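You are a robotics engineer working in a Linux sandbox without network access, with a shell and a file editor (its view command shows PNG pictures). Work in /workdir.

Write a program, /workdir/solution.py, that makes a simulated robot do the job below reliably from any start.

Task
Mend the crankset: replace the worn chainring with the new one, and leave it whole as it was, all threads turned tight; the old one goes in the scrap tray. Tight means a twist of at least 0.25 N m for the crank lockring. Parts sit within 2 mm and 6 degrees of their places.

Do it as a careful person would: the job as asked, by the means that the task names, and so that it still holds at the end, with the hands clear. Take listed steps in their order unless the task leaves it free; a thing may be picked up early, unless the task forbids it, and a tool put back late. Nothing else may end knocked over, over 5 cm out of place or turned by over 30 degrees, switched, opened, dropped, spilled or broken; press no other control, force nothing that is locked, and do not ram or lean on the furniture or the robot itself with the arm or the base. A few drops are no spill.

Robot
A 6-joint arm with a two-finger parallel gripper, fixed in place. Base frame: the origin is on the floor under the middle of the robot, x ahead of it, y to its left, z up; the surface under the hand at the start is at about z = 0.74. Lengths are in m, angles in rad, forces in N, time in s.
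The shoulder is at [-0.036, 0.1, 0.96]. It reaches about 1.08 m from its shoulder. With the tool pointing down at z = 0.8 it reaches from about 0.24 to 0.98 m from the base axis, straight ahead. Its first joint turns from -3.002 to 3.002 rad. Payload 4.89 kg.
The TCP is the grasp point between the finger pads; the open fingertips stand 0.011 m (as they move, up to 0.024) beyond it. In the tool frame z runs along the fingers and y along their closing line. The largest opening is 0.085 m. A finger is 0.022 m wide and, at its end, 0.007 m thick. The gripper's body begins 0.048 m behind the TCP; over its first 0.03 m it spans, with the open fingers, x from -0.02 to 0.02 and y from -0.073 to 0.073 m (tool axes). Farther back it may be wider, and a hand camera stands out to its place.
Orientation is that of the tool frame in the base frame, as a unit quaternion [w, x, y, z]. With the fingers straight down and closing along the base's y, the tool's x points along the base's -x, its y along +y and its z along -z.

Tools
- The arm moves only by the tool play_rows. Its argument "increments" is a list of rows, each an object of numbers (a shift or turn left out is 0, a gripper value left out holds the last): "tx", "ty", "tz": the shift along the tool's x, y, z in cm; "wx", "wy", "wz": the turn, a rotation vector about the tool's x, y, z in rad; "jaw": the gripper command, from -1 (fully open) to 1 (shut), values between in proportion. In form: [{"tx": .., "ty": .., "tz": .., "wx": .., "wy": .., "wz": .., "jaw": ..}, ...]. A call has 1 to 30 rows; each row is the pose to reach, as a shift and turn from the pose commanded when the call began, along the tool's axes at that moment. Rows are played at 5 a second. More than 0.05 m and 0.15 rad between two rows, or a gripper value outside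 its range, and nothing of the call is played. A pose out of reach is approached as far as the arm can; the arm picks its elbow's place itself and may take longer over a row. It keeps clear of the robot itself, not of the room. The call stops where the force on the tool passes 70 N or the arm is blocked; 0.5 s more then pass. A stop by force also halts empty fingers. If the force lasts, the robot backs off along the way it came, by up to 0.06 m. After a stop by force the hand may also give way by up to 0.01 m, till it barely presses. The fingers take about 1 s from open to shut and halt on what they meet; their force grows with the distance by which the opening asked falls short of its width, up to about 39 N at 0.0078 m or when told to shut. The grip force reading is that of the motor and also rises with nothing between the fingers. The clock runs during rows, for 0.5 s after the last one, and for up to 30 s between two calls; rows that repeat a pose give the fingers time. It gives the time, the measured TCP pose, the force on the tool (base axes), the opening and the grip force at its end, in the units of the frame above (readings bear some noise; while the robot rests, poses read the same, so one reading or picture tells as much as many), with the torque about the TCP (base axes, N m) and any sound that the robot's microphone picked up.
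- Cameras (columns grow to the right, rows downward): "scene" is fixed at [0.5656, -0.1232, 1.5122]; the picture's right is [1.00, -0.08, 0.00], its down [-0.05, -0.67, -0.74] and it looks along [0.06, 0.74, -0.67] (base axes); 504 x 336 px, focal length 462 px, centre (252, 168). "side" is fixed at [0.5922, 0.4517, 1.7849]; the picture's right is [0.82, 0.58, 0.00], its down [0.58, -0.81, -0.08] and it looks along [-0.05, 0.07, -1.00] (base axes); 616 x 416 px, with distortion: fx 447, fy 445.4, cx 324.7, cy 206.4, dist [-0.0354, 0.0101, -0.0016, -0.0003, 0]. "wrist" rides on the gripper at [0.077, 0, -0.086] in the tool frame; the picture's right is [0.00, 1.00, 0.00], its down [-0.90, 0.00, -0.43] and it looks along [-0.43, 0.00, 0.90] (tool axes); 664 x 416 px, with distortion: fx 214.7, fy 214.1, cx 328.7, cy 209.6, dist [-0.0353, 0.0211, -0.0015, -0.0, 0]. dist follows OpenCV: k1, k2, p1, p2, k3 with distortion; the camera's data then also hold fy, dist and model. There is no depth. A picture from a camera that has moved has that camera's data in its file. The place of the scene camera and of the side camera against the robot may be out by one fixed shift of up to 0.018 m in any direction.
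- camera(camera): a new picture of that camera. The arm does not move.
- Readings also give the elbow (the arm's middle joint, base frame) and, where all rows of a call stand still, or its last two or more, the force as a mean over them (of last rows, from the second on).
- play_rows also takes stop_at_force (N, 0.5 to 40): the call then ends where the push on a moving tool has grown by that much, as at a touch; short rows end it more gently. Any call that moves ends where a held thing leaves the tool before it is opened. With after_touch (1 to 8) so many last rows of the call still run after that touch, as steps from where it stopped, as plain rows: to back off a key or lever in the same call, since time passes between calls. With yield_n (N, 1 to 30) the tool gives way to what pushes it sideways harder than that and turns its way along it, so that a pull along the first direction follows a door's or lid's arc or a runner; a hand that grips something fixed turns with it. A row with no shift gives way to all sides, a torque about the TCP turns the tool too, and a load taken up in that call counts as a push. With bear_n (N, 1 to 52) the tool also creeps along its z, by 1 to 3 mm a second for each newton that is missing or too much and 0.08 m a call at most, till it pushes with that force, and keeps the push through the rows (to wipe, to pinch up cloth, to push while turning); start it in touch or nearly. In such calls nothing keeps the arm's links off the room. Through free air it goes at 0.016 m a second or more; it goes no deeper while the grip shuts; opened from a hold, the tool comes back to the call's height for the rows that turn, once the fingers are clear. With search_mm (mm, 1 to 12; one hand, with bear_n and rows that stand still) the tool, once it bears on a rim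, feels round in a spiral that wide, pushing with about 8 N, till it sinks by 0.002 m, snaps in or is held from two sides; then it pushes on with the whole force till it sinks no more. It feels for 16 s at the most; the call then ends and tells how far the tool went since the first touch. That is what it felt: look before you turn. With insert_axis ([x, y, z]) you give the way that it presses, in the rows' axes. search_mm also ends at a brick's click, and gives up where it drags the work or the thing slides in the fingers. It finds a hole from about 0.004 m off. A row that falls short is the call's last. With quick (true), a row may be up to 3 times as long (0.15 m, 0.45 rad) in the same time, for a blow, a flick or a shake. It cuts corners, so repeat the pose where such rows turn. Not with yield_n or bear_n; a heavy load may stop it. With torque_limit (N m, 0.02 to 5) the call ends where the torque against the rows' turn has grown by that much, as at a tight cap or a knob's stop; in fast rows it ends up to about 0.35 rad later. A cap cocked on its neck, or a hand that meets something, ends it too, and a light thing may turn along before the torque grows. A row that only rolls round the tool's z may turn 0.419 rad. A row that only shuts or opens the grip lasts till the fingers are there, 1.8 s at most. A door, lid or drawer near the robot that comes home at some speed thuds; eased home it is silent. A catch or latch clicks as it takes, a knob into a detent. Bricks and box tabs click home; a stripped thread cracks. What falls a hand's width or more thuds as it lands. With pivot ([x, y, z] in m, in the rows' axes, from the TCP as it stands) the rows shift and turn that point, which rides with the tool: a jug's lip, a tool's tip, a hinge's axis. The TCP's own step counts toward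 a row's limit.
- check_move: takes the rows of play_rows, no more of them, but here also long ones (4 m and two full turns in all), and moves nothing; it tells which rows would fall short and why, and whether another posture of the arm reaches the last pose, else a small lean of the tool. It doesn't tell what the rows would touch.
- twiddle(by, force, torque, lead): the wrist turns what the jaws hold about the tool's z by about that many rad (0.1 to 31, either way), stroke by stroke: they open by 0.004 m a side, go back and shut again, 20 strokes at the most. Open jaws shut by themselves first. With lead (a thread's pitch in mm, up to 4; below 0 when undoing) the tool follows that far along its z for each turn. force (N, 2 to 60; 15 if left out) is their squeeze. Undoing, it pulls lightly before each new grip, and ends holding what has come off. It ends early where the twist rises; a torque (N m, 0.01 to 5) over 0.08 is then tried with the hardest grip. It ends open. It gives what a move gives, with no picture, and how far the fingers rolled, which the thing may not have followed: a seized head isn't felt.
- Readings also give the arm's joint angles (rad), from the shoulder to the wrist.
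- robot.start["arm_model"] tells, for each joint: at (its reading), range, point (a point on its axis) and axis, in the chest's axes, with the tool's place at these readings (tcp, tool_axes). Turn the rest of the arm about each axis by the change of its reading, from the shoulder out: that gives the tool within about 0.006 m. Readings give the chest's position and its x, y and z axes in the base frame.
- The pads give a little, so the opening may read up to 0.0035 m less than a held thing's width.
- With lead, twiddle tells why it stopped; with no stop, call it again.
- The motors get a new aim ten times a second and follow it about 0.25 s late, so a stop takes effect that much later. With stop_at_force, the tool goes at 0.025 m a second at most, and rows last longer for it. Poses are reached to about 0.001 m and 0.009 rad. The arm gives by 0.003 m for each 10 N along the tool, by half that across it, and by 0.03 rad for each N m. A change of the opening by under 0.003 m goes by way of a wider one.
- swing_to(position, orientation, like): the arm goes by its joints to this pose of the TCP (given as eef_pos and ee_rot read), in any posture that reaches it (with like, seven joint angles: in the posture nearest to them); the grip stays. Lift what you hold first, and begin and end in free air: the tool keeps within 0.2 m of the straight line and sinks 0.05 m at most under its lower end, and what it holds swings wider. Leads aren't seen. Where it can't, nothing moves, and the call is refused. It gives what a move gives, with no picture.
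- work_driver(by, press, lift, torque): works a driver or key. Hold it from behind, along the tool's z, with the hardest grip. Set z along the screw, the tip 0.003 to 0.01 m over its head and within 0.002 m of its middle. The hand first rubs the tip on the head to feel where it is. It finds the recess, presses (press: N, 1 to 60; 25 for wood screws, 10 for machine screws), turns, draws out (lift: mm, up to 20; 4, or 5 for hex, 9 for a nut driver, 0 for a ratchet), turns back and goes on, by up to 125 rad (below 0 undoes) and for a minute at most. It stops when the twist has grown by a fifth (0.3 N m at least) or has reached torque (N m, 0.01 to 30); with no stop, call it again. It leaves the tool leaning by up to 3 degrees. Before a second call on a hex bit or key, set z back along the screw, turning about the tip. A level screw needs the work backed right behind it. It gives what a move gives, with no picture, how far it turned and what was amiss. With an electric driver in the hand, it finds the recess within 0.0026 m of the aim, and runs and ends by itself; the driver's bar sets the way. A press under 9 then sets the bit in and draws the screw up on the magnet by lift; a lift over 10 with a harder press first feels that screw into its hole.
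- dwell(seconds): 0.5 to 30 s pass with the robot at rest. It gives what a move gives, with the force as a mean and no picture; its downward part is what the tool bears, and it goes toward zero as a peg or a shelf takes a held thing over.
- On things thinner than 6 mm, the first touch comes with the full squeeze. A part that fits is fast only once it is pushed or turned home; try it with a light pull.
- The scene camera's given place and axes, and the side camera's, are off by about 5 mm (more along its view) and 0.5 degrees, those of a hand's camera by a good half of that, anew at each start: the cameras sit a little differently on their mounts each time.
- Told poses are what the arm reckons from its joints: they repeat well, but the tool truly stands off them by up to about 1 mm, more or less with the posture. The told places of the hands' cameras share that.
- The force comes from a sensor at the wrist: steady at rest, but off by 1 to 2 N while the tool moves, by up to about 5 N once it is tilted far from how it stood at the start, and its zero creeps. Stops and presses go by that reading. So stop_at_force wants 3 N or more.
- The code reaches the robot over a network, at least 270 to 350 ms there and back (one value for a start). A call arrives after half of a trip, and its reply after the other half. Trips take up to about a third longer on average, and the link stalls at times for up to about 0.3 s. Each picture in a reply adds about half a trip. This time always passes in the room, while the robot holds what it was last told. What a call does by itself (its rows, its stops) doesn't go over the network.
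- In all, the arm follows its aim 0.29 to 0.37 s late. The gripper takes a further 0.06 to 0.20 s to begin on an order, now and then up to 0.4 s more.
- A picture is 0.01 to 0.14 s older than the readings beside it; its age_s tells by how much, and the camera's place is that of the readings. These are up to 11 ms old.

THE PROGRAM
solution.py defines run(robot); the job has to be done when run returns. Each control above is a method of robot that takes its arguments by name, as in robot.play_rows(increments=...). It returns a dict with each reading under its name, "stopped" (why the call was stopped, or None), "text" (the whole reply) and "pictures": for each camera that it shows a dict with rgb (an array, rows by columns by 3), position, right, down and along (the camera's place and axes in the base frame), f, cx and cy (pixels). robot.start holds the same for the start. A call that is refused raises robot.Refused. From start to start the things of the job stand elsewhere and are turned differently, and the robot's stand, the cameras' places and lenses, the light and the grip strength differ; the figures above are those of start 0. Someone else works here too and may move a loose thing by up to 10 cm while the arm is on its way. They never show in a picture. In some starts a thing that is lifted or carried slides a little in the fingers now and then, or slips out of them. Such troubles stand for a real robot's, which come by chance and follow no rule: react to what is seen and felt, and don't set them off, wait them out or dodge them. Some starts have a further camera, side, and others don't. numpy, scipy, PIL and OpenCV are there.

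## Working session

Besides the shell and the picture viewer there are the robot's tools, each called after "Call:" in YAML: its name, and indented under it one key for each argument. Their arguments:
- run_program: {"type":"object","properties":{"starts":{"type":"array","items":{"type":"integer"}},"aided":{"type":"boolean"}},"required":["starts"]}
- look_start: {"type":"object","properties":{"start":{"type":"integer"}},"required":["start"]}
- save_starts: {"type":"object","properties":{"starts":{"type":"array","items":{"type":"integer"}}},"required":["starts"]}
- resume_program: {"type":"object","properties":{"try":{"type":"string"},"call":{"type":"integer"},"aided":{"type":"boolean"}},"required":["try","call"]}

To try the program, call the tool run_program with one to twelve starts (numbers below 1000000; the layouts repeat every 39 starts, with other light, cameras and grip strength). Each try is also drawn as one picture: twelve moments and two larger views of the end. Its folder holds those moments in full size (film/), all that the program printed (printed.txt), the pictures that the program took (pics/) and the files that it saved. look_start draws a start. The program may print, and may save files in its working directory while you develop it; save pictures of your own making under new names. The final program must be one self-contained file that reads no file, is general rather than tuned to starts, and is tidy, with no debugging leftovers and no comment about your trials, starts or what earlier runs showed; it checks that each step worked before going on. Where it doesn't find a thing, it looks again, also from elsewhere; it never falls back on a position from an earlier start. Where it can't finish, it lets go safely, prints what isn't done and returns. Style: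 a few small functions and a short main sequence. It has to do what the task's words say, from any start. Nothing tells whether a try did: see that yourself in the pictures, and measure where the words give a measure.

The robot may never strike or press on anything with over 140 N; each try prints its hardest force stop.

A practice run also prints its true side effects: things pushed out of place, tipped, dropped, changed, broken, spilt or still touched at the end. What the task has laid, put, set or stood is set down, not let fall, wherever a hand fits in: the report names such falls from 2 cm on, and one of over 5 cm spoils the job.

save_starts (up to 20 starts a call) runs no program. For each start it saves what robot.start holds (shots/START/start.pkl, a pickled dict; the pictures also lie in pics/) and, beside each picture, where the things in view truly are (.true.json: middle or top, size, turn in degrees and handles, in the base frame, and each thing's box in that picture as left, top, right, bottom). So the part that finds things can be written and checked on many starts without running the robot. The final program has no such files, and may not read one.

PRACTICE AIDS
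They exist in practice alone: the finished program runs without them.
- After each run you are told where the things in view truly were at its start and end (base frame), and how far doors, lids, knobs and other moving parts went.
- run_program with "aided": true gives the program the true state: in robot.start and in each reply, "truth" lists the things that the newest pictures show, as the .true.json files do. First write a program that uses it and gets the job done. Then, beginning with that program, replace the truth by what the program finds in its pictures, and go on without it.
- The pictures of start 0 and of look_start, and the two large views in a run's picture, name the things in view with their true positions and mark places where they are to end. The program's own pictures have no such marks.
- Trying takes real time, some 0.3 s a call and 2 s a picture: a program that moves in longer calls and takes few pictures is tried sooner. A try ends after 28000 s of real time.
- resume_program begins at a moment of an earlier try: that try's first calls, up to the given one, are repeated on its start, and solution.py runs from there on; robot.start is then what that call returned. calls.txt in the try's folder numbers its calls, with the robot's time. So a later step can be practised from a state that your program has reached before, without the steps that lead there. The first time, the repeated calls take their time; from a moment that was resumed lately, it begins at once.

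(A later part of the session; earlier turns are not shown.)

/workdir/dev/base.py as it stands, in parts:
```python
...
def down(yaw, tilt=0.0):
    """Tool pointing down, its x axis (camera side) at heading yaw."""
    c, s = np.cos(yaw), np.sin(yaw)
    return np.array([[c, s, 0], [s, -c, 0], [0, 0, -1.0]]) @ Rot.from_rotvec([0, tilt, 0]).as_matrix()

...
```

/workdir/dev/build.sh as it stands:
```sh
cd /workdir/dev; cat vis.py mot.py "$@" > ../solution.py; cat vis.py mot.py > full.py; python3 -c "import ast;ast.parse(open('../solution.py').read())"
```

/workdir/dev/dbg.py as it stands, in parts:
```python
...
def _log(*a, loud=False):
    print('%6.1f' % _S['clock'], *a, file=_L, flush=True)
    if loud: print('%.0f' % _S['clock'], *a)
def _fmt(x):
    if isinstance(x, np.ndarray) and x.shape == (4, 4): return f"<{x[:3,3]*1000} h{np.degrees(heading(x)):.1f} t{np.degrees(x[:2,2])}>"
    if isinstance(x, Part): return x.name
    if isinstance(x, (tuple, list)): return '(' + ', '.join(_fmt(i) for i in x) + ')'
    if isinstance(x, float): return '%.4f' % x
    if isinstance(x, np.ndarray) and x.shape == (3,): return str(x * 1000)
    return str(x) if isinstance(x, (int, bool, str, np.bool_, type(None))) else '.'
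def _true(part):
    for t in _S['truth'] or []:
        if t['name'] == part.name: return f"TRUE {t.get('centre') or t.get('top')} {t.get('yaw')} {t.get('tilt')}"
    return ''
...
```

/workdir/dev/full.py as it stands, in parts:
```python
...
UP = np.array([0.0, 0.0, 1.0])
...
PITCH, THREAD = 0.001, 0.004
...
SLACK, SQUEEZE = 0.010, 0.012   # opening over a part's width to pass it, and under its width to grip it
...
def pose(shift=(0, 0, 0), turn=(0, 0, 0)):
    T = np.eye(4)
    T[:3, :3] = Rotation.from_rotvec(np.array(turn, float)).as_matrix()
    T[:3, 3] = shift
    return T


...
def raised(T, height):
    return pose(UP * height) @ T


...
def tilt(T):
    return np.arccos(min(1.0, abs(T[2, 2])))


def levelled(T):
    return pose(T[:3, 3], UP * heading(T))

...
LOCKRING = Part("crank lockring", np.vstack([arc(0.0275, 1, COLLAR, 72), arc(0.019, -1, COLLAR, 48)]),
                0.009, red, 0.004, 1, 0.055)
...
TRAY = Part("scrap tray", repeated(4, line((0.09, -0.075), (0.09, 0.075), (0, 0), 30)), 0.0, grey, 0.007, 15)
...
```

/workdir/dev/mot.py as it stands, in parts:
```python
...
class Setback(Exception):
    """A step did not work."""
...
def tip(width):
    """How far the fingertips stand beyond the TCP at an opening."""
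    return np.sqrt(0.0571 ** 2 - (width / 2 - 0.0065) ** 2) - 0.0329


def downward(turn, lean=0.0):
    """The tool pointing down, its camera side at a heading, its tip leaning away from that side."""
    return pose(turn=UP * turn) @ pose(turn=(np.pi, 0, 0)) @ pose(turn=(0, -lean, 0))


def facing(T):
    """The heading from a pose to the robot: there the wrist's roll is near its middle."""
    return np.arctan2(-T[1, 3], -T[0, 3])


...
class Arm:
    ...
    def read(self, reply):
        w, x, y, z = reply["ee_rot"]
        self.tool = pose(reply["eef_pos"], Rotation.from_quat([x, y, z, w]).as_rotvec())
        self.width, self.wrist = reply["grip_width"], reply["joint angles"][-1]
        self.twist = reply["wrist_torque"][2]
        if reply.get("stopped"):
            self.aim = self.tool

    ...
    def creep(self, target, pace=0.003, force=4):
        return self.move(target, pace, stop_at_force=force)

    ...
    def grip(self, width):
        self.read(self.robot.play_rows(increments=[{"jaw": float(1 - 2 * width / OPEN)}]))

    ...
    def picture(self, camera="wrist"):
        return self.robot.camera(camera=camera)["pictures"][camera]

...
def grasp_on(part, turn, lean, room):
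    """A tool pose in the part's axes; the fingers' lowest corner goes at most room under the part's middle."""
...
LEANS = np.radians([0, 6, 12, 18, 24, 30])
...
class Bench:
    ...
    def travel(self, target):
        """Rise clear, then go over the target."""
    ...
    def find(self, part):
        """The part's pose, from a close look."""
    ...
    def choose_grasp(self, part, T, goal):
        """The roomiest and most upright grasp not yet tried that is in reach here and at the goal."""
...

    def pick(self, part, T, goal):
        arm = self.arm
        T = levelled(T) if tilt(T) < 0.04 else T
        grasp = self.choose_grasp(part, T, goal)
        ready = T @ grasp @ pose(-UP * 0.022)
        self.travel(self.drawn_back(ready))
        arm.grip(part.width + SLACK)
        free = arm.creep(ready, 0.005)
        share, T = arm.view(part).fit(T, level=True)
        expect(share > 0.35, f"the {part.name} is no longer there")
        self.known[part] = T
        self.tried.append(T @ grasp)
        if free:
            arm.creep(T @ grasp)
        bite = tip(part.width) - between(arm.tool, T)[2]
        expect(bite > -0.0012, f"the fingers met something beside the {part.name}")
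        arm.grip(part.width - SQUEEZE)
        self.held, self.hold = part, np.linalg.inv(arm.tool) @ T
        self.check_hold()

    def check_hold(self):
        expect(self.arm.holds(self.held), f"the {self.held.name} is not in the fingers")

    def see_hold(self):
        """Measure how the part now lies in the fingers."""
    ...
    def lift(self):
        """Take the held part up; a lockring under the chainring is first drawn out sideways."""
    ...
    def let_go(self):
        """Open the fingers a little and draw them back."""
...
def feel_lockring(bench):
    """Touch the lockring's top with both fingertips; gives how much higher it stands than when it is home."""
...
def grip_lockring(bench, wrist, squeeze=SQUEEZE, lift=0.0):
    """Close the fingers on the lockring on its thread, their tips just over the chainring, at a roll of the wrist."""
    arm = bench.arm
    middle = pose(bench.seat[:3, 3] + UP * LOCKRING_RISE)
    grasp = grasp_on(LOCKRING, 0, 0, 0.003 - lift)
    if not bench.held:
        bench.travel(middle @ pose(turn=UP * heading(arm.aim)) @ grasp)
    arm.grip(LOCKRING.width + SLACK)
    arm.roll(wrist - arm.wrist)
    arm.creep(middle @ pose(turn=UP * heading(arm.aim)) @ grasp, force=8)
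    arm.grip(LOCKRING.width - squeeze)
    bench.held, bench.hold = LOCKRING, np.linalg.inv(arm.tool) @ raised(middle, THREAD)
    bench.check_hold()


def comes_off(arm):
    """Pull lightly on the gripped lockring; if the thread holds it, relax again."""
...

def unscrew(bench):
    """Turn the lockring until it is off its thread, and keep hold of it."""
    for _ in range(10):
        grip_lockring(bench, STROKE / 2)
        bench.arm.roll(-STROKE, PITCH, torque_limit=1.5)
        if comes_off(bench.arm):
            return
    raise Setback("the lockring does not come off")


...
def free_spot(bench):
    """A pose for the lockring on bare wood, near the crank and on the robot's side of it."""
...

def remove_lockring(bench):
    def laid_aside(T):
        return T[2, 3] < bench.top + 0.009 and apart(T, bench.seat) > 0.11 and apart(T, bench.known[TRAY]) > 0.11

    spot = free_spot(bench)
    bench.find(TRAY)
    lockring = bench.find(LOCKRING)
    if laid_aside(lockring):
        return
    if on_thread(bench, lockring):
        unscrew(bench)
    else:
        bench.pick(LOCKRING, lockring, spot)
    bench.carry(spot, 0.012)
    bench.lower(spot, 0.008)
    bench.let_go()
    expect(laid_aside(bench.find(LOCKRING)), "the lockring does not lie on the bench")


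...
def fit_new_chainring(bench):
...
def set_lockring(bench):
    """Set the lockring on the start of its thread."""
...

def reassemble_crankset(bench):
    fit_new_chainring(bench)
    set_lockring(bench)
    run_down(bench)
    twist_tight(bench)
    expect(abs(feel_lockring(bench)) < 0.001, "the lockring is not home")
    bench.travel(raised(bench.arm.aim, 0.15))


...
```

Call:
resume_program:
  try: "024_start111"
  call: 279
  aided: true

```text
start 111: the program ran to its end; ended at 508 s after 25 calls; force stops 0; side effects: cr lock is still touched; picture: runs/026_start111/film.png
truly, at the start (base frame, m): new chainring middle [0.866, 0.424, 0.789], turned -50.0 degrees; crank lockring middle [0.615, 0.658, 0.806], turned -45.0 degrees; worn chainring middle [0.615, 0.658, 0.8], turned -45.0 degrees; scrap tray top [0.466, 0.792, 0.744], turned -45.0 degrees; left catch middle [0.691, -0.181, 1.078], turned to 0.1 degrees (shut 0.0, open 70.0)
truly, at the end (base frame, m): new chainring middle [0.615, 0.658, 0.8], turned -47.0 degrees; crank lockring middle [0.615, 0.658, 0.807], turned 158.0 degrees; worn chainring middle [0.467, 0.793, 0.746], turned -31.0 degrees; scrap tray top [0.466, 0.792, 0.744], turned -45.0 degrees; scrap tray middle [0.466, 0.792, 0.755], turned -45.0 degrees; ring stand middle [0.866, 0.424, 0.767], turned -50.0 degrees
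truly, parts that move: left catch turns from 0 (shut) to 70 (open) degrees: 0.1 at the start, 0.1 to 0.1 on the way, 0.1 at the end
[0.467, 0.793, 0.746], 'size': [0.135, 0.135, 0.004], 'yaw': -31.0, 'tilt': 0, 'foot_top_z': [0.744, 0.748]}
{'name': 'ring stand', 'centre': [0.866, 0.424, 0.767], 'size': [0.1, 0.1, 0.055], 'yaw': -50.0, 'tilt': 0, 'foot_top_z': [0.74, 0.795]}
 [0.6145, 0.6587, 0.8244] F [-0.3, -0.2, -0.3] T [0.04, -0.07, 0.03] w 0.0545 43.2 j -0.422 None {}
[('new c', [0.615, 0.658, 0.8], -47.0, 0), ('crank', [0.615, 0.658, 0.807], -151.0, 180)]
 [0.6146, 0.6587, 0.8244] F [-0.9, 0.3, -1.6] T [-0.07, -0.17, 0.01] w 0.0545 44.0 j -0.339 None {}
[('new c', [0.615, 0.658, 0.8], -47.0, 0), ('crank', [0.615, 0.658, 0.807], -156.0, 180)]
 [0.6146, 0.6587, 0.8244] F [-0.5, -0.1, -1.2] T [-0.02, -0.09, 0.01] w 0.0545 43.0 j -0.26 None {}
[('new c', [0.615, 0.658, 0.8], -47.0, 0), ('crank', [0.615, 0.658, 0.807], -161.0, 180)]
 [0.6147, 0.6587, 0.8244] F [-0.6, -0.3, -0.2] T [0.03, -0.14, 0.01] w 0.0545 43.6 j -0.18 None {}
[('new c', [0.615, 0.658, 0.8], -47.0, 0), ('crank', [0.615, 0.658, 0.807], -165.0, 180)]
 [0.6147, 0.6587, 0.8244] F [-1.1, 0.0, -0.5] T [0.0, -0.17, 0.01] w 0.0545 43.6 j -0.103 None {}
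[('new c', [0.615, 0.658, 0.8], -47.0, 0), ('crank', [0.615, 0.658, 0.807], -170.0, 180)]
 [0.6147, 0.6587, 0.8244] F [-0.8, 0.4, 0.2] T [-0.05, -0.14, 0.0] w 0.0545 44.0 j -0.017 None {}
[('new c', [0.615, 0.658, 0.8], -47.0, 0), ('crank', [0.614, 0.658, 0.807], -175.0, 180)]
 [0.6148, 0.6586, 0.8244] F [-0.9, -0.6, -0.4] T [0.08, -0.14, 0.01] w 0.0545 43.8 j 0.058 None {}
[('new c', [0.615, 0.658, 0.8], -47.0, 0), ('crank', [0.615, 0.658, 0.807], -179.0, 180)]
 [0.6148, 0.6586, 0.8244] F [-0.9, 0.7, -0.7] T [-0.1, -0.16, 0.0] w 0.0545 43.4 j 0.14 None {}
[('new c', [0.615, 0.658, 0.8], -47.0, 0), ('crank', [0.615, 0.658, 0.807], 176.0, 180)]
 [0.6148, 0.6586, 0.8244] F [-0.8, -0.6, -0.5] T [0.08, -0.17, 0.0] w 0.0545 43.8 j 0.223 None {}
[('new c', [0.615, 0.658, 0.8], -47.0, 0), ('crank', [0.614, 0.658, 0.807], 172.0, 180)]
 [0.6149, 0.6585, 0.8244] F [-0.2, -0.4, -0.9] T [0.0, -0.09, 0.01] w 0.0545 43.6 j 0.3 None {}
[('new c', [0.615, 0.658, 0.8], -47.0, 0), ('crank', [0.615, 0.658, 0.807], 167.0, 180)]
 [0.6149, 0.6585, 0.8244] F [-0.2, -0.3, 0.1] T [0.02, -0.05, 0.0] w 0.0545 43.7 j 0.379 None {}
[('new c', [0.615, 0.658, 0.8], -47.0, 0), ('crank', [0.615, 0.658, 0.807], 163.0, 180)]
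 [0.6149, 0.6585, 0.8244] F [-1.1, 0.1, 0.5] T [-0.01, -0.18, 0.02] w 0.0545 43.2 j 0.463 None {}
[('new c', [0.615, 0.658, 0.8], -47.0, 0), ('crank', [0.615, 0.658, 0.807], 158.0, 180)]
```

```bash
cd /workdir/runs/024_start111; ls pics | grep png | tr '\n' ' '; cat pics/220_wrist.json; head -30 ../026_start111/printed.txt | cut -c1-400
```

```text
000_scene.png 000_side.png 000_wrist.png 001_scene.png 002_wrist.png 003_side.png 007_wrist.png 010_wrist.png 011_wrist.png 016_wrist.png 020_wrist.png 023_wrist.png 027_wrist.png 031_wrist.png 052_wrist.png 053_scene.png 054_wrist.png 055_side.png 058_wrist.png 062_wrist.png 066_wrist.png 113_wrist.png 117_wrist.png 119_wrist.png 123_wrist.png 130_wrist.png 133_wrist.png 137_wrist.png 144_wrist.png 149_wrist.png 151_wrist.png 154_wrist.png 155_wrist.png 158_wrist.png 165_wrist.png 168_wrist.png 169_scene.png 170_wrist.png 171_side.png 174_wrist.png 178_wrist.png 186_wrist.png 190_wrist.png 193_wrist.png 195_wrist.png 198_wrist.png 205_wrist.png 208_wrist.png 216_wrist.png 220_wrist.png 229_wrist.png 232_wrist.png 235_wrist.png 238_wrist.png 246_wrist.png 250_wrist.png 254_wrist.png 256_wrist.png 259_wrist.png 266_wrist.png 341_wrist.png 344_wrist.png 418_wrist.png 421_wrist.png 494_wrist.png 497_wrist.png 569_wrist.png 572_wrist.png 644_wrist.png 647_wrist.png 719_wrist.png 722_wrist.png 793_wrist.png 796_wrist.png 867_wrist.png 870_wrist.png {"position": [0.4503, 0.4824, 0.9341], "right": [-0.7304, 0.6831, 0.0006], "down": [0.6165, 0.6588, 0.4313], "along": [0.2942, 0.3154, -0.9023], "f": 214.7, "cx": 328.7, "cy": 209.6, "fy": 214.1, "dist": [-0.0353, 0.0211, -0.0015, -0.0, 0], "model": "radial", "age_s": 0.019}clock: 486.3
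eef_pos: [0.6145, 0.6587, 0.8244]
ee_rot: [0.001, -0.571, 0.821, -0.001]
force: [-1.2, 0.1, 0.1]
mean force: [-0.95, 0.16, -0.49]
wrist_torque: [-0.02, -0.18, 0.0]
grip_width: 0.0545
grasp_force: 44.1
joint angles: [0.716, 1.063, 0.0, 0.764, 1.829, 1.571, -0.499]
elbow: [0.336, 0.2491, 1.1662]
joints allow a turn about the tool's z of: [3.491, -2.443]
chest position: [0.0001, 0.0001, 0.96]
chest axes: [[1.0, 0.0, 0.0], [0.0, 1.0, 0.0], [0.0, 0.0, 1.0]]
{'name': 'new chainring', 'centre': [0.615, 0.658, 0.8], 'size': [0.135, 0.135, 0.004], 'yaw': -47.0, 'tilt': 0, 'foot_top_z': [0.798, 0.802]}
{'name': 'crank lockring', 'centre': [0.614, 0.658, 0.807], 'size': [0.055, 0.055, 0.009], 'yaw': -147.0, 'tilt': 180, 'foot_top_z': [0.802, 0.811]}
{'name': 'worn chainring', 'centre': [0.467, 0.793, 0.746], 'size': [0.135, 0.135, 0.004], 'yaw': -31.0, 'tilt': 0, 'foot_top_z': [0.744, 0.748]}
{'name': 'ring stand', 'centre': [0.866, 0.424, 0.767], 'size': [0.1, 0.1, 0.055], 'yaw': -50.0, 'tilt': 0, 'foot_top_z': [0.74, 0.795]}
 [0.6145, 0.6587, 0.8244] F [-0.3, -0.2, -0.3] T [0.04, -0.07, 0.03] w 0.0545 43.2 j -0.422 None {}
[('new c', [0.615, 0.658, 0.8], -47.0, 0), ('crank', [0.615, 0.658, 0.807], -151.0, 180)]
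 [0.6146, 0.6587, 0.8244] F [-0.9, 0.3, -1.6] T [-0.07, -0.17, 0.01] w 0.0545 44.0 j -0.339 None {}
[('new c', [0.615, 0.658, 0.8], -47.0, 0), ('crank', [0.615, 0.658, 0.807], -156.0, 180)]
 [0.6146, 0.6587, 0.8244] F [-0.5, -0.1, -1.2] T [-0.02, -0.09, 0.01] w 0.0545 43.0 j -0.26 None {}
[('new c', [0.615, 0.658, 0.8], -47.0, 0), ('crank', [0.615, 0.658, 0.807], -161.0, 180)]
 [0.6147, 0.6587, 0.8244] F [-0.6, -0.3, -0.2] T [0.03, -0.14, 0.01] w 0.0545 43.6 j -0.18 None {}
[('new c', [0.615, 0.658, 0.8], -47.0, 0), ('crank', [0.615, 0.658, 0.807], -165.0, 180)]
 [0.6147, 0.6587, 0.8244] F [-1.1, 0.0, -0.5] T [0.0, -0.17, 0.01] w 0.0545 43.6 j -0.103 None {}
[('new c', [0.615, 0.658, 0.8], -47.0, 0), ('crank', [0.615, 0.658, 0.807], -170.0, 180)]
 [0.6147, 0.6587, 0.8244] F [-0.8, 0.4, 0.2] T [-0.05, -0.14, 0.0] w 0.0545 44.0 j -0.017 None {}
[('new c', [0.615, 0.658, 0.8], -47.0, 0), ('crank', [0.614, 0.658, 0.807], -175.0, 180)]
 [0.6148, 0.6586, 0.8244] F [-0.9, -0.6, -0.4] T [0.08, -0.14, 0.01] w 0.0545 43.8 j 0.058 None {}
```

```bash
cd /workdir/runs/024_start111; python3 - <<'EOF'
from PIL import Image, ImageDraw
ids=[208,216,220,232,235,238,246,250,266]
W=Image.new('RGB',(3*480,3*400))
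for i,n in enumerate(ids):
    im=Image.open(f'pics/{n}_wrist.png').crop((268,160,388,260) if n not in(220,250,216,246) else (248,190,408,323)).resize((480,400),Image.LANCZOS)
    ImageDraw.Draw(im).text((5,5),str(n),fill='white')
    W.paste(im,((i%3)*480,(i//3)*400))
W.save('/tmp/m.png')
EOF
```

```text
(no output)
```

View /tmp/m.png

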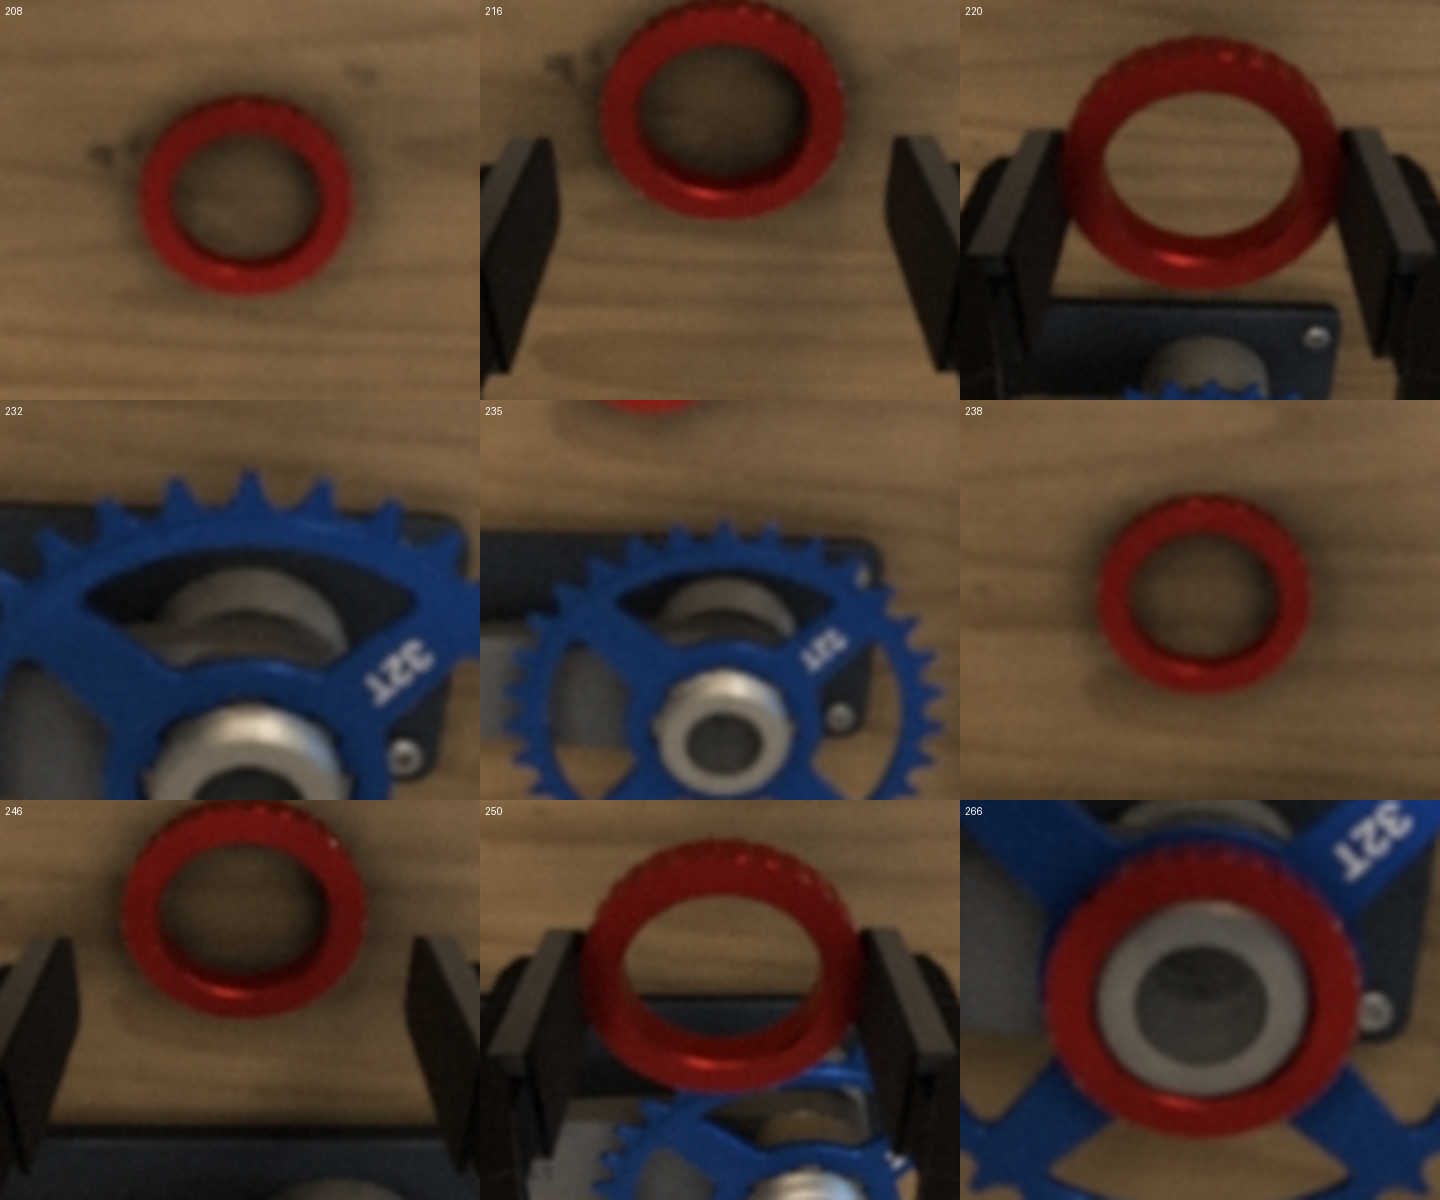

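```bash
cd /workdir/dev && python3 - <<'EOF'
def sub(f,a,b):
    s=open(f).read(); assert s.count(a)==1,(f,a,s.count(a)); open(f,'w').write(s.replace(a,b))
sub('mot.py','''    def pick(self, part, T, goal):
        arm = self.arm
        T = levelled(T) if tilt(T) < 0.04 else T
        grasp = self.choose_grasp(part, T, goal)
        ready''','''    def pick(self, part, T, goal):
        T = levelled(T) if tilt(T) < 0.04 else T
        self.take(part, T, self.choose_grasp(part, T, goal))

    def take(self, part, T, grasp):
        arm = self.arm
        ready''')
sub('mot.py','''def unscrew(bench):''','''def upside_down(bench):
    """The lockring's faces look alike, but the wrong way up it drops past the thread and still lifts off."""
    if feel_lockring(bench) > THREAD / 2:
        return False
    grip_lockring(bench, 0.0)
    loose = comes_off(bench.arm)
    bench.let_go()
    return loose


def unscrew(bench):''')
sub('mot.py','''def reassemble_crankset(bench):
    fit_new_chainring(bench)
    set_lockring(bench)
''','''def tip_onto(bench, goal):
    """Turn the held lockring low over the bench to match a pose, lower it to a touch and loosen the fingers."""
    tool = goal @ np.linalg.inv(bench.hold)
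    bench.arm.creep(raised(tool, bench.top + 0.042 - goal[2, 3]), force=10)
    bench.arm.creep(raised(tool, 0.006))
    bench.arm.creep(raised(tool, -0.003), 0.001)
    bench.arm.grip(LOCKRING.width + SLACK)


def turn_lockring_over(bench):
    """Take the lockring off the spindle, stand it on its edge, move the fingers round it and lay it down."""
    arm, spot = bench.arm, free_spot(bench)
    away_from_tray = np.copysign(np.pi / 2, np.sin(facing(bench.known[TRAY]) - facing(spot)))
    lying = spot @ pose(turn=UP * (facing(spot) + away_from_tray))
    standing = raised(lying, (LOCKRING.width - LOCKRING.thickness) / 2)
    quarter = pose(turn=(0, -np.pi / 2, 0))
    first = grasp_on(LOCKRING, 0, np.pi / 6, 0.0035)
    second = downward(0, -np.pi / 3) @ pose((0.006, 0, 0.005 - tip(LOCKRING.width)))

    bench.take(LOCKRING, pose(bench.find(LOCKRING)[:3, 3], UP * facing(bench.seat)), first)
    bench.lift()
    bench.travel(lying @ first)
    bench.see_hold()
    tip_onto(bench, standing @ quarter)
    arm.creep(standing @ quarter.T @ second, force=10)
    arm.grip(LOCKRING.width - SQUEEZE)
    bench.hold = np.linalg.inv(second)
    bench.check_hold()
    arm.creep(raised(arm.aim, 0.015), force=10)
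    tip_onto(bench, lying)
    bench.let_go()


def reassemble_crankset(bench):
    fit_new_chainring(bench)
    set_lockring(bench)
    if upside_down(bench):
        turn_lockring_over(bench)
        raise Setback("the lockring was upside down and had to be turned over")
''')
EOF
cat > dbg4.py <<'EOF'

_ud = upside_down; _cnt = [0]
def upside_down(bench):
    r = _ud(bench); _cnt[0] += 1; _log('upside_down', r, _true(LOCKRING), loud=True)
    return True if _cnt[0] == 1 else r
_to = tip_onto
def tip_onto(bench, goal):
    _to(bench, goal); bench.arm.picture(); _log('tip_onto', _fmt(goal), _true(LOCKRING)); bench.arm.picture('scene')
EOF
sh build.sh dbg.py dbg4.py
```

```text
(no output)
```

Call:
run_program:
  starts: [112,113,114]
  aided: true

```text
start 112: the program ran to its end; ended at 493 s after 292 calls; force stops 0; side effects: none; picture: runs/027_start112/film.png
truly, at the start (base frame, m): new chainring middle [0.81, 0.413, 0.789], turned -25.0 degrees; crank lockring middle [0.544, 0.587, 0.806], turned -45.0 degrees; worn chainring middle [0.544, 0.587, 0.8], turned -45.0 degrees; scrap tray top [0.396, 0.721, 0.744], turned -45.0 degrees; left catch middle [0.62, -0.252, 1.078], turned to 0.1 degrees (shut 0.0, open 70.0); top tool chest drawer middle [0.567, -0.354, 0.872], slid to 0.0 (shut 0.0, open 0.375); tool box middle [0.622, -0.409, 1.022], turned -135.0 degrees; tool box lid middle [0.621, -0.409, 1.118], turned to -0.0 degrees (shut 0.0, open 105.0)
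truly, at the end (base frame, m): new chainring middle [0.545, 0.587, 0.8], turned -45.0 degrees; crank lockring middle [0.544, 0.587, 0.806], turned -57.0 degrees; worn chainring middle [0.396, 0.721, 0.746], turned -22.0 degrees; scrap tray top [0.396, 0.721, 0.744], turned -45.0 degrees; scrap tray middle [0.396, 0.721, 0.755], turned -45.0 degrees; ring stand middle [0.81, 0.413, 0.767], turned -25.0 degrees
truly, parts that move: left catch turns from 0 (shut) to 70 (open) degrees: 0.1 at the start, 0.1 to 0.1 on the way, 0.1 at the end; top tool chest drawer slides from 0 (shut) to 375 (open) mm: 0 at the start, 0 to 0 on the way, 0 at the end; tool box lid turns from 0 (shut) to 105 (open) degrees: -0 at the start, -0 to -0 on the way, -0 at the end
311 upside_down False TRUE [0.544, 0.587, 0.81] -34.0 0
#217 Setback: the crank lockring is not in the fingers.
349 upside_down False TRUE [0.544, 0.587, 0.81] -34.0 0
The lockring is tightened to 0.57 N m.
The crankset is mended.

start 113: the program ran to its end; ended at 502 s after 294 calls; force stops 0; side effects: none; picture: runs/027_start113/film.png
truly, at the start (base frame, m): new chainring middle [0.697, 0.417, 0.789], turned -35.0 degrees; crank lockring middle [0.473, 0.658, 0.806], turned -45.0 degrees; worn chainring middle [0.473, 0.658, 0.8], turned -45.0 degrees; scrap tray top [0.325, 0.792, 0.744], turned -45.0 degrees; ring stand middle [0.697, 0.417, 0.767], turned -35.0 degrees
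truly, at the end (base frame, m): new chainring middle [0.474, 0.658, 0.8], turned -45.0 degrees; crank lockring middle [0.473, 0.658, 0.806], turned -54.0 degrees; worn chainring middle [0.325, 0.792, 0.746], turned -22.0 degrees; scrap tray top [0.325, 0.792, 0.744], turned -45.0 degrees; scrap tray middle [0.325, 0.792, 0.755], turned -45.0 degrees; ring stand middle [0.697, 0.417, 0.767], turned -35.0 degrees
(no side) 321 upside_down False TRUE [0.473, 0.658, 0.81] -34.0 0
#215 Setback: the crank lockring caught or slipped.
362 upside_down False TRUE [0.473, 0.658, 0.81] -34.0 0
The lockring is tightened to 0.41 N m.
The crankset is mended.

start 114: the program ran to its end; ended at 489 s after 293 calls; force stops 0; side effects: none; picture: runs/027_start114/film.png
truly, at the start (base frame, m): new chainring middle [0.671, 0.488, 0.789], turned -81.0 degrees; crank lockring middle [0.473, 0.729, 0.806], turned -45.0 degrees; worn chainring middle [0.473, 0.729, 0.8], turned -45.0 degrees; scrap tray top [0.325, 0.863, 0.744], turned -45.0 degrees
truly, at the end (base frame, m): new chainring middle [0.474, 0.728, 0.8], turned -45.0 degrees; crank lockring middle [0.473, 0.729, 0.806], turned -61.0 degrees; worn chainring middle [0.325, 0.863, 0.746], turned -16.0 degrees; scrap tray top [0.325, 0.863, 0.744], turned -45.0 degrees; scrap tray middle [0.325, 0.863, 0.755], turned -45.0 degrees; ring stand middle [0.671, 0.488, 0.767], turned -81.0 degrees
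(no side) #93 Setback: the crank lockring is not in the fingers.
311 upside_down False TRUE [0.473, 0.729, 0.81] -39.0 0
#217 Setback: the crank lockring is not in the fingers.
348 upside_down False TRUE [0.473, 0.729, 0.81] -38.0 0
The lockring is tightened to 0.56 N m.
The crankset is mended.
```

```bash
cd /workdir/runs; for s in 112 113; do grep -v "search\|shot" 027_start$s/log.txt | awk '/set_lockring/{c++} c==1' | head -32 | cut -c1-200; echo; done;  grep -v "search\|shot" 027_start114/log.txt | grep -B22 -A3 "SETBACK #93" | cut -c1-200
```

```text
 301.2 set_lockring () = None 
 302.9    #200 1 {} -> [0.552, 0.5923, 0.8597] F [-0.6, 0.4, 1.3] T 0.0 w 0.0853 0.1 j -0.117  
 304.1    #201 1 {'jaw': -1.0} -> [0.552, 0.5923, 0.8597] F [-0.5, 0.6, 1.0] T 0.01 w 0.0853 0.0 j -0.117  
 305.8    #202 1 {'jaw': 0.11} -> [0.552, 0.5923, 0.8597] F [-0.3, 0.4, 0.9] T 0.0 w 0.0384 0.1 j -0.117  
 308.0    #203 6 {'tx': 0.89, 'ty': 0.21, 'tz': 1.37} -> [0.5445, 0.5871, 0.8461] F [0.2, 0.3, 0.6] T 0.02 w 0.0384 0.0 j -0.117  
 311.2    #204 28 {'tz': 2.7} -> [0.5447, 0.587, 0.8381] F [0.1, 0.0, 1.4] T 0.01 w 0.0384 0.2 j -0.117 in row 12: the force on the tool changed by as much  
 311.2 feel_lockring () = 0.0040 
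 311.2 upside_down False TRUE [0.544, 0.587, 0.81] -34.0 0
 312.9    #206 2 {'tz': -0.92} -> [0.5446, 0.587, 0.8472] F [0.3, 0.9, 0.2] T -0.01 w 0.0384 0.1 j -0.117  
 315.2    #207 7 {'tx': 21.69, 'ty': -0.34, 'tz': -6.87} -> [0.3999, 0.4256, 0.915] F [0.8, 0.4, 0.8] T 0.01 w 0.0384 0.0 j -0.18  
 315.2 free_spot () = <[424.4 450.2 744.8] h0.0 t[0. 0.]> 
 318.4    #210 7 {'tx': -22.58, 'ty': 0.02, 'tz': 5.51} -> [0.5523, 0.592, 0.859] F [-0.1, 0.1, 0.9] T 0.04 w 0.0384 0.0 j -0.119  
 318.4 confirm (crank lockring, <[543.9 586.4 813.9] h167.4 t[0.6 0.2]>) = True TRUE [0.544, 0.587, 0.81] -34.0 0
 318.4 find (crank lockring) = <[544.3 586.7 812.9] h167.4 t[-0.4  0.6]> TRUE [0.544, 0.587, 0.81] -34.0 0
 320.9    #212 5 {'tx': 2.48, 'ty': 0.22, 'tz': 0.77, 'wy': -0.53} -> [0.5334, 0.5747, 0.8523] F [-0.6, -0.2, -0.3] T 0.0 w 0.0384 0.2 j -0.126  
 322.6    #213 1 {'jaw': -0.53} -> [0.5333, 0.5749, 0.8521] F [-0.5, -0.2, 0.2] T 0.0 w 0.0656 0.1 j -0.126  
 323.8    #214 1 {'tz': 0.04} -> [0.5335, 0.5752, 0.8512] F [-0.7, -0.1, 0.2] T 0.0 w 0.0656 0.1 j -0.124  
 326.7    #216 7 {'tx': 0.25, 'ty': 0.04, 'tz': 1.85} -> [0.5383, 0.5804, 0.8345] F [-0.9, -0.6, 0.4] T 0.04 w 0.0656 0.1 j -0.122  
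 328.6    #217 1 {} -> [0.5378, 0.5804, 0.8397] F [0.1, -0.4, 0.4] T 0.01 w 0.0435 0.8 j -0.122 in row 1: the held thing left the tool; the commande 
 328.6 SETBACK #217 the crank lockring is not in the fingers
 330.4    #218 1 {} -> [0.5378, 0.5804, 0.8397] F [-0.3, -0.3, 0.3] T 0.01 w 0.0435 0.3 j -0.122  
 332.1    #219 1 {'jaw': -0.53} -> [0.538, 0.5804, 0.8389] F [-0.2, 0.0, 0.1] T 0.01 w 0.0656 0.1 j -0.122  
 333.5    #220 2 {'tz': -0.88} -> [0.5349, 0.5772, 0.8466] F [-0.2, -0.7, 0.1] T 0.04 w 0.0656 0.0 j -0.124  
 335.1    #221 1 {'jaw': -1.0} -> [0.535, 0.5772, 0.8468] F [-0.5, -0.4, 0.1] T 0.01 w 0.0853 0.1 j -0.124  
 337.4    #223 5 {'tx': -2.18, 'ty': -0.31, 'tz': -0.23, 'wy': 0.52} -> [0.5489, 0.5882, 0.8599] F [0.1, -0.3, 0.9] T 0.01 w 0.0853 0.1 j -0.119  
 337.4 confirm (new chainring, <[545.  586.8 801. ] h-45.1 t[0.1 0.3]>) = True TRUE [0.545, 0.587, 0.8] -45.0 0
 337.4 find (new chainring) = <[544.7 586.6 801.4] h-45.2 t[0.2 0.4]> TRUE [0.545, 0.587, 0.8] -45.0 0
 337.4 on_splines (<[544.7 586.6 801.4] h-45.2 t[0.2 0.4]>) = True 
 337.4 fit_new_chainring () = None 
 339.4    #226 1 {'tx': -0.21, 'ty': 0.09} -> [0.5497, 0.5901, 0.8597] F [-0.1, 0.4, 1.1] T 0.01 w 0.0853 0.1 j -0.119  
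 339.4 confirm (crank lockring, <[541.3 584.1 814.6] h-132.8 t[ 0.  -0.1]>) = True TRUE [0.544, 0.587, 0.81] -34.0 0
 339.4 find (crank lockring) = <[544.2 586.4 813.8] h-132.8 t[0.2 0.1]> TRUE [0.544, 0.587, 0.81] -34.0 0

 311.1 set_lockring () = None 
 312.9    #197 1 {} -> [0.4803, 0.6697, 0.857] F [-0.5, 0.3, -0.1] T -0.02 w 0.0847 0.0 j -0.099  
 314.1    #198 1 {'jaw': -1.0} -> [0.4803, 0.6697, 0.857] F [-0.7, 0.4, -0.2] T -0.02 w 0.0847 0.1 j -0.099  
 316.0    #199 1 {'jaw': 0.11} -> [0.4804, 0.6697, 0.8571] F [-0.5, 0.1, 0.0] T -0.01 w 0.038 0.0 j -0.099  
 318.2    #200 6 {'tx': 1.34, 'ty': -0.24, 'tz': 1.08} -> [0.4739, 0.6577, 0.846] F [-0.4, 0.2, 0.2] T -0.01 w 0.038 0.0 j -0.106  
 321.4    #201 27 {'ty': -0.02, 'tz': 2.7} -> [0.4739, 0.6579, 0.8379] F [-0.3, -0.1, 1.2] T 0.01 w 0.038 0.3 j -0.105 in row 12: the force on the tool changed by as much  
 321.4 feel_lockring () = 0.0039 
 321.4 upside_down False TRUE [0.473, 0.658, 0.81] -34.0 0
 323.3    #203 2 {'tz': -0.93} -> [0.4737, 0.6578, 0.8468] F [-0.1, -0.5, 0.3] T -0.01 w 0.038 0.0 j -0.106  
 325.7    #204 7 {'tx': 21.28, 'ty': 0.13, 'tz': -6.47} -> [0.3484, 0.4859, 0.9118] F [-0.5, 0.8, 0.4] T -0.02 w 0.038 0.1 j -0.15  
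 325.7 free_spot () = <[365.8 511.7 744.7] h0.0 t[0. 0.]> 
 329.1    #207 7 {'tx': -22.64, 'ty': 0.02, 'tz': 5.56} -> [0.48, 0.6698, 0.8564] F [-0.4, 0.0, 0.3] T -0.01 w 0.038 0.1 j -0.11  
 329.1 confirm (crank lockring, <[474.2 657.  812.5] h-167.5 t[ 0.2 -0. ]>) = True TRUE [0.473, 0.658, 0.81] -34.0 0
 329.1 find (crank lockring) = <[474.1 657.  813.1] h-167.5 t[ 0.3 -0.2]> TRUE [0.473, 0.658, 0.81] -34.0 0
 331.7    #209 5 {'tx': 2.94, 'ty': -0.26, 'tz': 0.49, 'wy': -0.53} -> [0.465, 0.6445, 0.852] F [0.3, -0.2, -0.4] T 0.0 w 0.038 0.2 j -0.113  
 333.4    #210 1 {'jaw': -0.53} -> [0.465, 0.6444, 0.8516] F [0.6, -0.2, -0.2] T 0.02 w 0.0652 0.1 j -0.113  
 334.6    #211 1 {} -> [0.465, 0.6444, 0.8516] F [0.6, -0.3, -0.1] T 0.04 w 0.0652 0.0 j -0.113  
 337.7    #213 7 {'tx': 0.23, 'ty': 0.02, 'tz': 1.97} -> [0.4698, 0.6515, 0.8326] F [0.0, -0.4, -0.8] T -0.01 w 0.0652 0.0 j -0.112  
 339.3    #214 1 {} -> [0.4698, 0.6509, 0.8335] F [-0.2, -1.6, 1.1] T 0.03 w 0.054 26.3 j -0.113  
 341.0    #215 4 {'tx': -0.71, 'tz': -1.24} -> [0.4693, 0.6505, 0.8405] F [0.2, -0.3, -0.4] T 0.0 w 0.0428 0.1 j -0.113 in row 4: the held thing left the tool; the commande 
 341.0 SETBACK #215 the crank lockring caught or slipped
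 342.8    #216 1 {} -> [0.4693, 0.6504, 0.8404] F [-0.1, -0.9, -0.5] T 0.02 w 0.0428 0.0 j -0.113  
 344.5    #217 1 {'jaw': -0.53} -> [0.4693, 0.6505, 0.8405] F [0.2, -0.7, -0.6] T 0.02 w 0.0652 0.1 j -0.113  
 345.9    #218 2 {'tz': -0.78} -> [0.4671, 0.6471, 0.8469] F [0.2, -0.4, -1.4] T 0.0 w 0.0652 0.1 j -0.113  
 347.6    #219 1 {'jaw': -1.0} -> [0.4671, 0.6472, 0.847] F [0.6, -0.3, -1.3] T 0.02 w 0.0851 0.0 j -0.113  
 349.9    #221 5 {'tx': -2.33, 'ty': 0.29, 'tz': 0.23, 'wy': 0.52} -> [0.4766, 0.6664, 0.8568] F [-1.6, -0.5, 0.2] T -0.01 w 0.0851 0.1 j -0.103  
 349.9 confirm (new chainring, <[474.4 658.1 800.5] h-44.9 t[-0.   0.3]>) = True TRUE [0.474, 0.658, 0.8] -45.0 0
 349.9 find (new chainring) = <[474.6 657.7 801.3] h-44.8 t[0.1 0.1]> TRUE [0.474, 0.658, 0.8] -45.0 0
 349.9 on_splines (<[474.6 657.7 801.3] h-44.8 t[0.1 0.1]>) = True 
 349.9 fit_new_chainring () = None 
 352.1    #224 1 {'tx': -0.51, 'ty': -0.04} -> [0.4799, 0.6703, 0.8565] F [-1.2, 0.2, 0.4] T -0.01 w 0.0851 0.0 j -0.103  
 352.1 confirm (crank lockring, <[471.6 654.  820.9] h-125.8 t[-0.1  0.1]>) = True TRUE [0.473, 0.658, 0.81] -34.0 0

 111.3 comes_off () = False hold <[-0.2 -0.1 13.9] h71.0 t[0.1 0.3]> <[473.  728.4 810.8] h-39.2 t[ 0.2 -0. ]> TRUE [0.473, 0.729, 0.806] -45.0 0
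 112.7    #75 1 {'jaw': -0.53} -> [0.4732, 0.7287, 0.8239] F [0.4, -0.2, 0.1] T 0.02 w 0.0651 0.1 j -2.801  
 116.7    #76 15 {'wz': 5.6} -> [0.4733, 0.7285, 0.8244] F [0.0, -0.3, -0.3] T 0.03 w 0.0651 0.0 j 2.805  
 117.8    #77 1 {'tz': 0.1} -> [0.4732, 0.7285, 0.823] F [-0.3, -0.3, -0.3] T 0.04 w 0.0651 0.0 j 2.801  
 119.6    #78 1 {} -> [0.4733, 0.7285, 0.8238] F [0.8, -1.3, 1.4] T 0.02 w 0.0543 41.9 j 2.8  
 123.3    #79 14 {'tz': -0.09, 'wz': -5.6} -> [0.4733, 0.7284, 0.8246] F [-0.3, 0.0, -0.4] T -0.01 w 0.0543 42.5 j -2.801  
 124.8    #80 3 {'tz': -0.3} -> [0.4733, 0.7284, 0.8246] F [-0.3, 0.1, -5.5] T 0.06 w 0.0543 42.1 j -2.8  
 125.9    #81 1 {'tz': 0.3} -> [0.4733, 0.7284, 0.8246] F [-0.9, -0.8, -0.4] T 0.05 w 0.0543 41.7 j -2.8  
 125.9 comes_off () = False hold <[-0.1 -0.2 13.7] h70.8 t[ 0.2 -0. ]> <[473.1 728.5 810.9] h-39.1 t[0.  0.1]> TRUE [0.473, 0.729, 0.806] -45.0 0
 127.4    #82 1 {'jaw': -0.53} -> [0.4733, 0.7284, 0.8247] F [-0.2, 0.4, -0.4] T 0.02 w 0.0656 0.1 j -2.8  
 131.2    #83 14 {'wz': 5.6} -> [0.4727, 0.7282, 0.8239] F [-0.1, -0.2, 0.0] T 0.03 w 0.0656 0.1 j 2.805  
 132.3    #84 1 {'tz': 0.08} -> [0.4726, 0.7282, 0.8239] F [-0.1, -0.2, -0.4] T 0.02 w 0.0656 0.1 j 2.8  
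 134.0    #85 1 {} -> [0.4732, 0.728, 0.8243] F [0.1, -0.2, 2.4] T 0.02 w 0.0548 42.2 j 2.8  
 137.8    #86 14 {'tz': -0.09, 'wz': -5.6} -> [0.4729, 0.7284, 0.8248] F [-0.1, -0.3, 0.1] T 0.03 w 0.0548 41.5 j -2.805  
 139.4    #87 3 {'tz': -0.3} -> [0.4729, 0.7283, 0.8274] F [-0.2, -0.3, -1.1] T 0.01 w 0.0548 42.0 j -2.801  
 139.4 comes_off () = True hold <[ 0.4 -0.2 14.2] h70.8 t[-0.1 -0.1]> <[473.1 728.7 813.2] h-39.1 t[-0.   0.1]> TRUE [0.473, 0.729, 0.806] -45.0 0
 141.3    #88 5 {'tz': -1.92} -> [0.4731, 0.7283, 0.8468] F [0.0, -0.1, -1.0] T 0.03 w 0.0548 41.6 j -2.801  
 141.3 see_hold () = None hold <[ 0.6  0.1 13.5] h70.7 t[ 1.4 -0.3]> <[473.7 728.5 833.3] h-39.0 t[1.2 1.1]> TRUE [0.474, 0.729, 0.832] 120.0 0
 144.4    #90 8 {'wz': 2.8} -> [0.473, 0.7283, 0.8463] F [-0.2, -0.1, -0.6] T 0.03 w 0.0548 41.7 j -0.003  
 147.2    #91 9 {'tx': 16.3, 'ty': -1.66, 'tz': 0.04, 'wy': 0.02, 'wz': -0.1} -> [0.3839, 0.5905, 0.846] F [-0.2, 0.1, -0.6] T 0.04 w 0.0548 41.7 j -0.122  
 147.2 see_hold () = None hold <[ 0.1  0.1 14.9] h70.7 t[1.7 0. ]> <[383.6 590.2 831.1] h166.3 t[-0.5 -0.2]> TRUE [0.384, 0.59, 0.832] -35.0 1
 151.9    #93 16 {'tx': -0.15, 'ty': 0.06, 'tz': 7.5} -> [0.3834, 0.5908, 0.7711] F [-0.2, 0.1, -0.3] T 0.05 w 0.0436 0.1 j -0.127  
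 151.9 SETBACK #93 the crank lockring is not in the fingers
 153.8    #94 1 {} -> [0.3835, 0.5908, 0.7712] F [-0.7, 0.2, -0.2] T 0.05 w 0.0436 0.0 j -0.127  
 155.5    #95 1 {'jaw': -0.53} -> [0.3835, 0.5908, 0.7712] F [-0.3, -0.2, 0.1] T 0.04 w 0.0656 0.0 j -0.127  
 159.7    #96 16 {'tz': -7.56} -> [0.3842, 0.5926, 0.8463] F [-0.2, -0.2, -0.7] T 0.0 w 0.0656 0.1 j -0.126  
```

```bash
cd /workdir/dev && python3 - <<'EOF'
s=open('mot.py').read()
a=s.index('def tip_onto'); b=s.index('def reassemble_crankset')
s=s[:a]+'''def tip_onto(bench, goal):
    """Turn the held lockring low over the bench to match a pose, lower it to a touch and loosen the fingers."""
    arm = bench.arm
    arm.creep(raised(arm.aim, bench.top + 0.042 - (arm.aim @ bench.hold)[2, 3]), force=10)
    tool = goal @ np.linalg.inv(bench.hold)
    arm.creep(raised(tool, bench.top + 0.042 - goal[2, 3]), force=10)
    arm.creep(raised(tool, 0.008))
    arm.creep(raised(tool, -0.003), 0.001)
    arm.grip(LOCKRING.width + SLACK)


def turn_lockring_over(bench):
    """Stand the lockring on its edge where it lies, move the fingers round it and lay it on its other face."""
    arm, spot = bench.arm, pose(bench.known[LOCKRING][:3, 3])
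    away_from_tray = np.copysign(np.pi / 2, np.sin(facing(bench.known[TRAY]) - facing(spot)))
    lying = spot @ pose(turn=UP * (facing(spot) + away_from_tray))
    standing = raised(lying, (LOCKRING.width - LOCKRING.thickness) / 2)
    bench.take(LOCKRING, spot @ pose(turn=UP * facing(spot)), grasp_on(LOCKRING, 0, LEANS[-1], 0.004))
    tip_onto(bench, standing @ pose(turn=(0, -np.pi / 2, 0)))
    arm.creep(standing @ downward(0, 0.35) @ pose((0.004, 0, 0.006 - tip(LOCKRING.width))), force=10)
    bench.close_on(LOCKRING, standing @ pose(turn=(0, np.pi / 2, 0)))
    tip_onto(bench, lying @ pose(turn=(0, 0.17, 0)))
    bench.let_go()


'''+s[b:]
open('mot.py','w').write(s)
def sub(f,a,b):
    s=open(f).read(); assert s.count(a)==1,(f,a,s.count(a)); open(f,'w').write(s.replace(a,b))
sub('mot.py','''        arm.grip(part.width - SQUEEZE)
        self.held, self.hold = part, np.linalg.inv(arm.tool) @ T
        self.check_hold()
''','''        self.close_on(part, T)

    def close_on(self, part, T, squeeze=SQUEEZE):
        self.arm.grip(part.width - squeeze)
        self.held, self.hold = part, np.linalg.inv(self.arm.tool) @ T
        self.check_hold()
''')
sub('mot.py','''    arm.grip(LOCKRING.width - squeeze)
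    bench.held, bench.hold = LOCKRING, np.linalg.inv(arm.tool) @ raised(middle, THREAD)
    bench.check_hold()
''','''    bench.close_on(LOCKRING, raised(middle, THREAD), squeeze)
''')
sub('mot.py','''        turn_lockring_over(bench)
        raise''','''        remove_lockring(bench)
        turn_lockring_over(bench)
        raise''')
EOF
sh build.sh dbg.py dbg4.py
```

```text
(no output)
```

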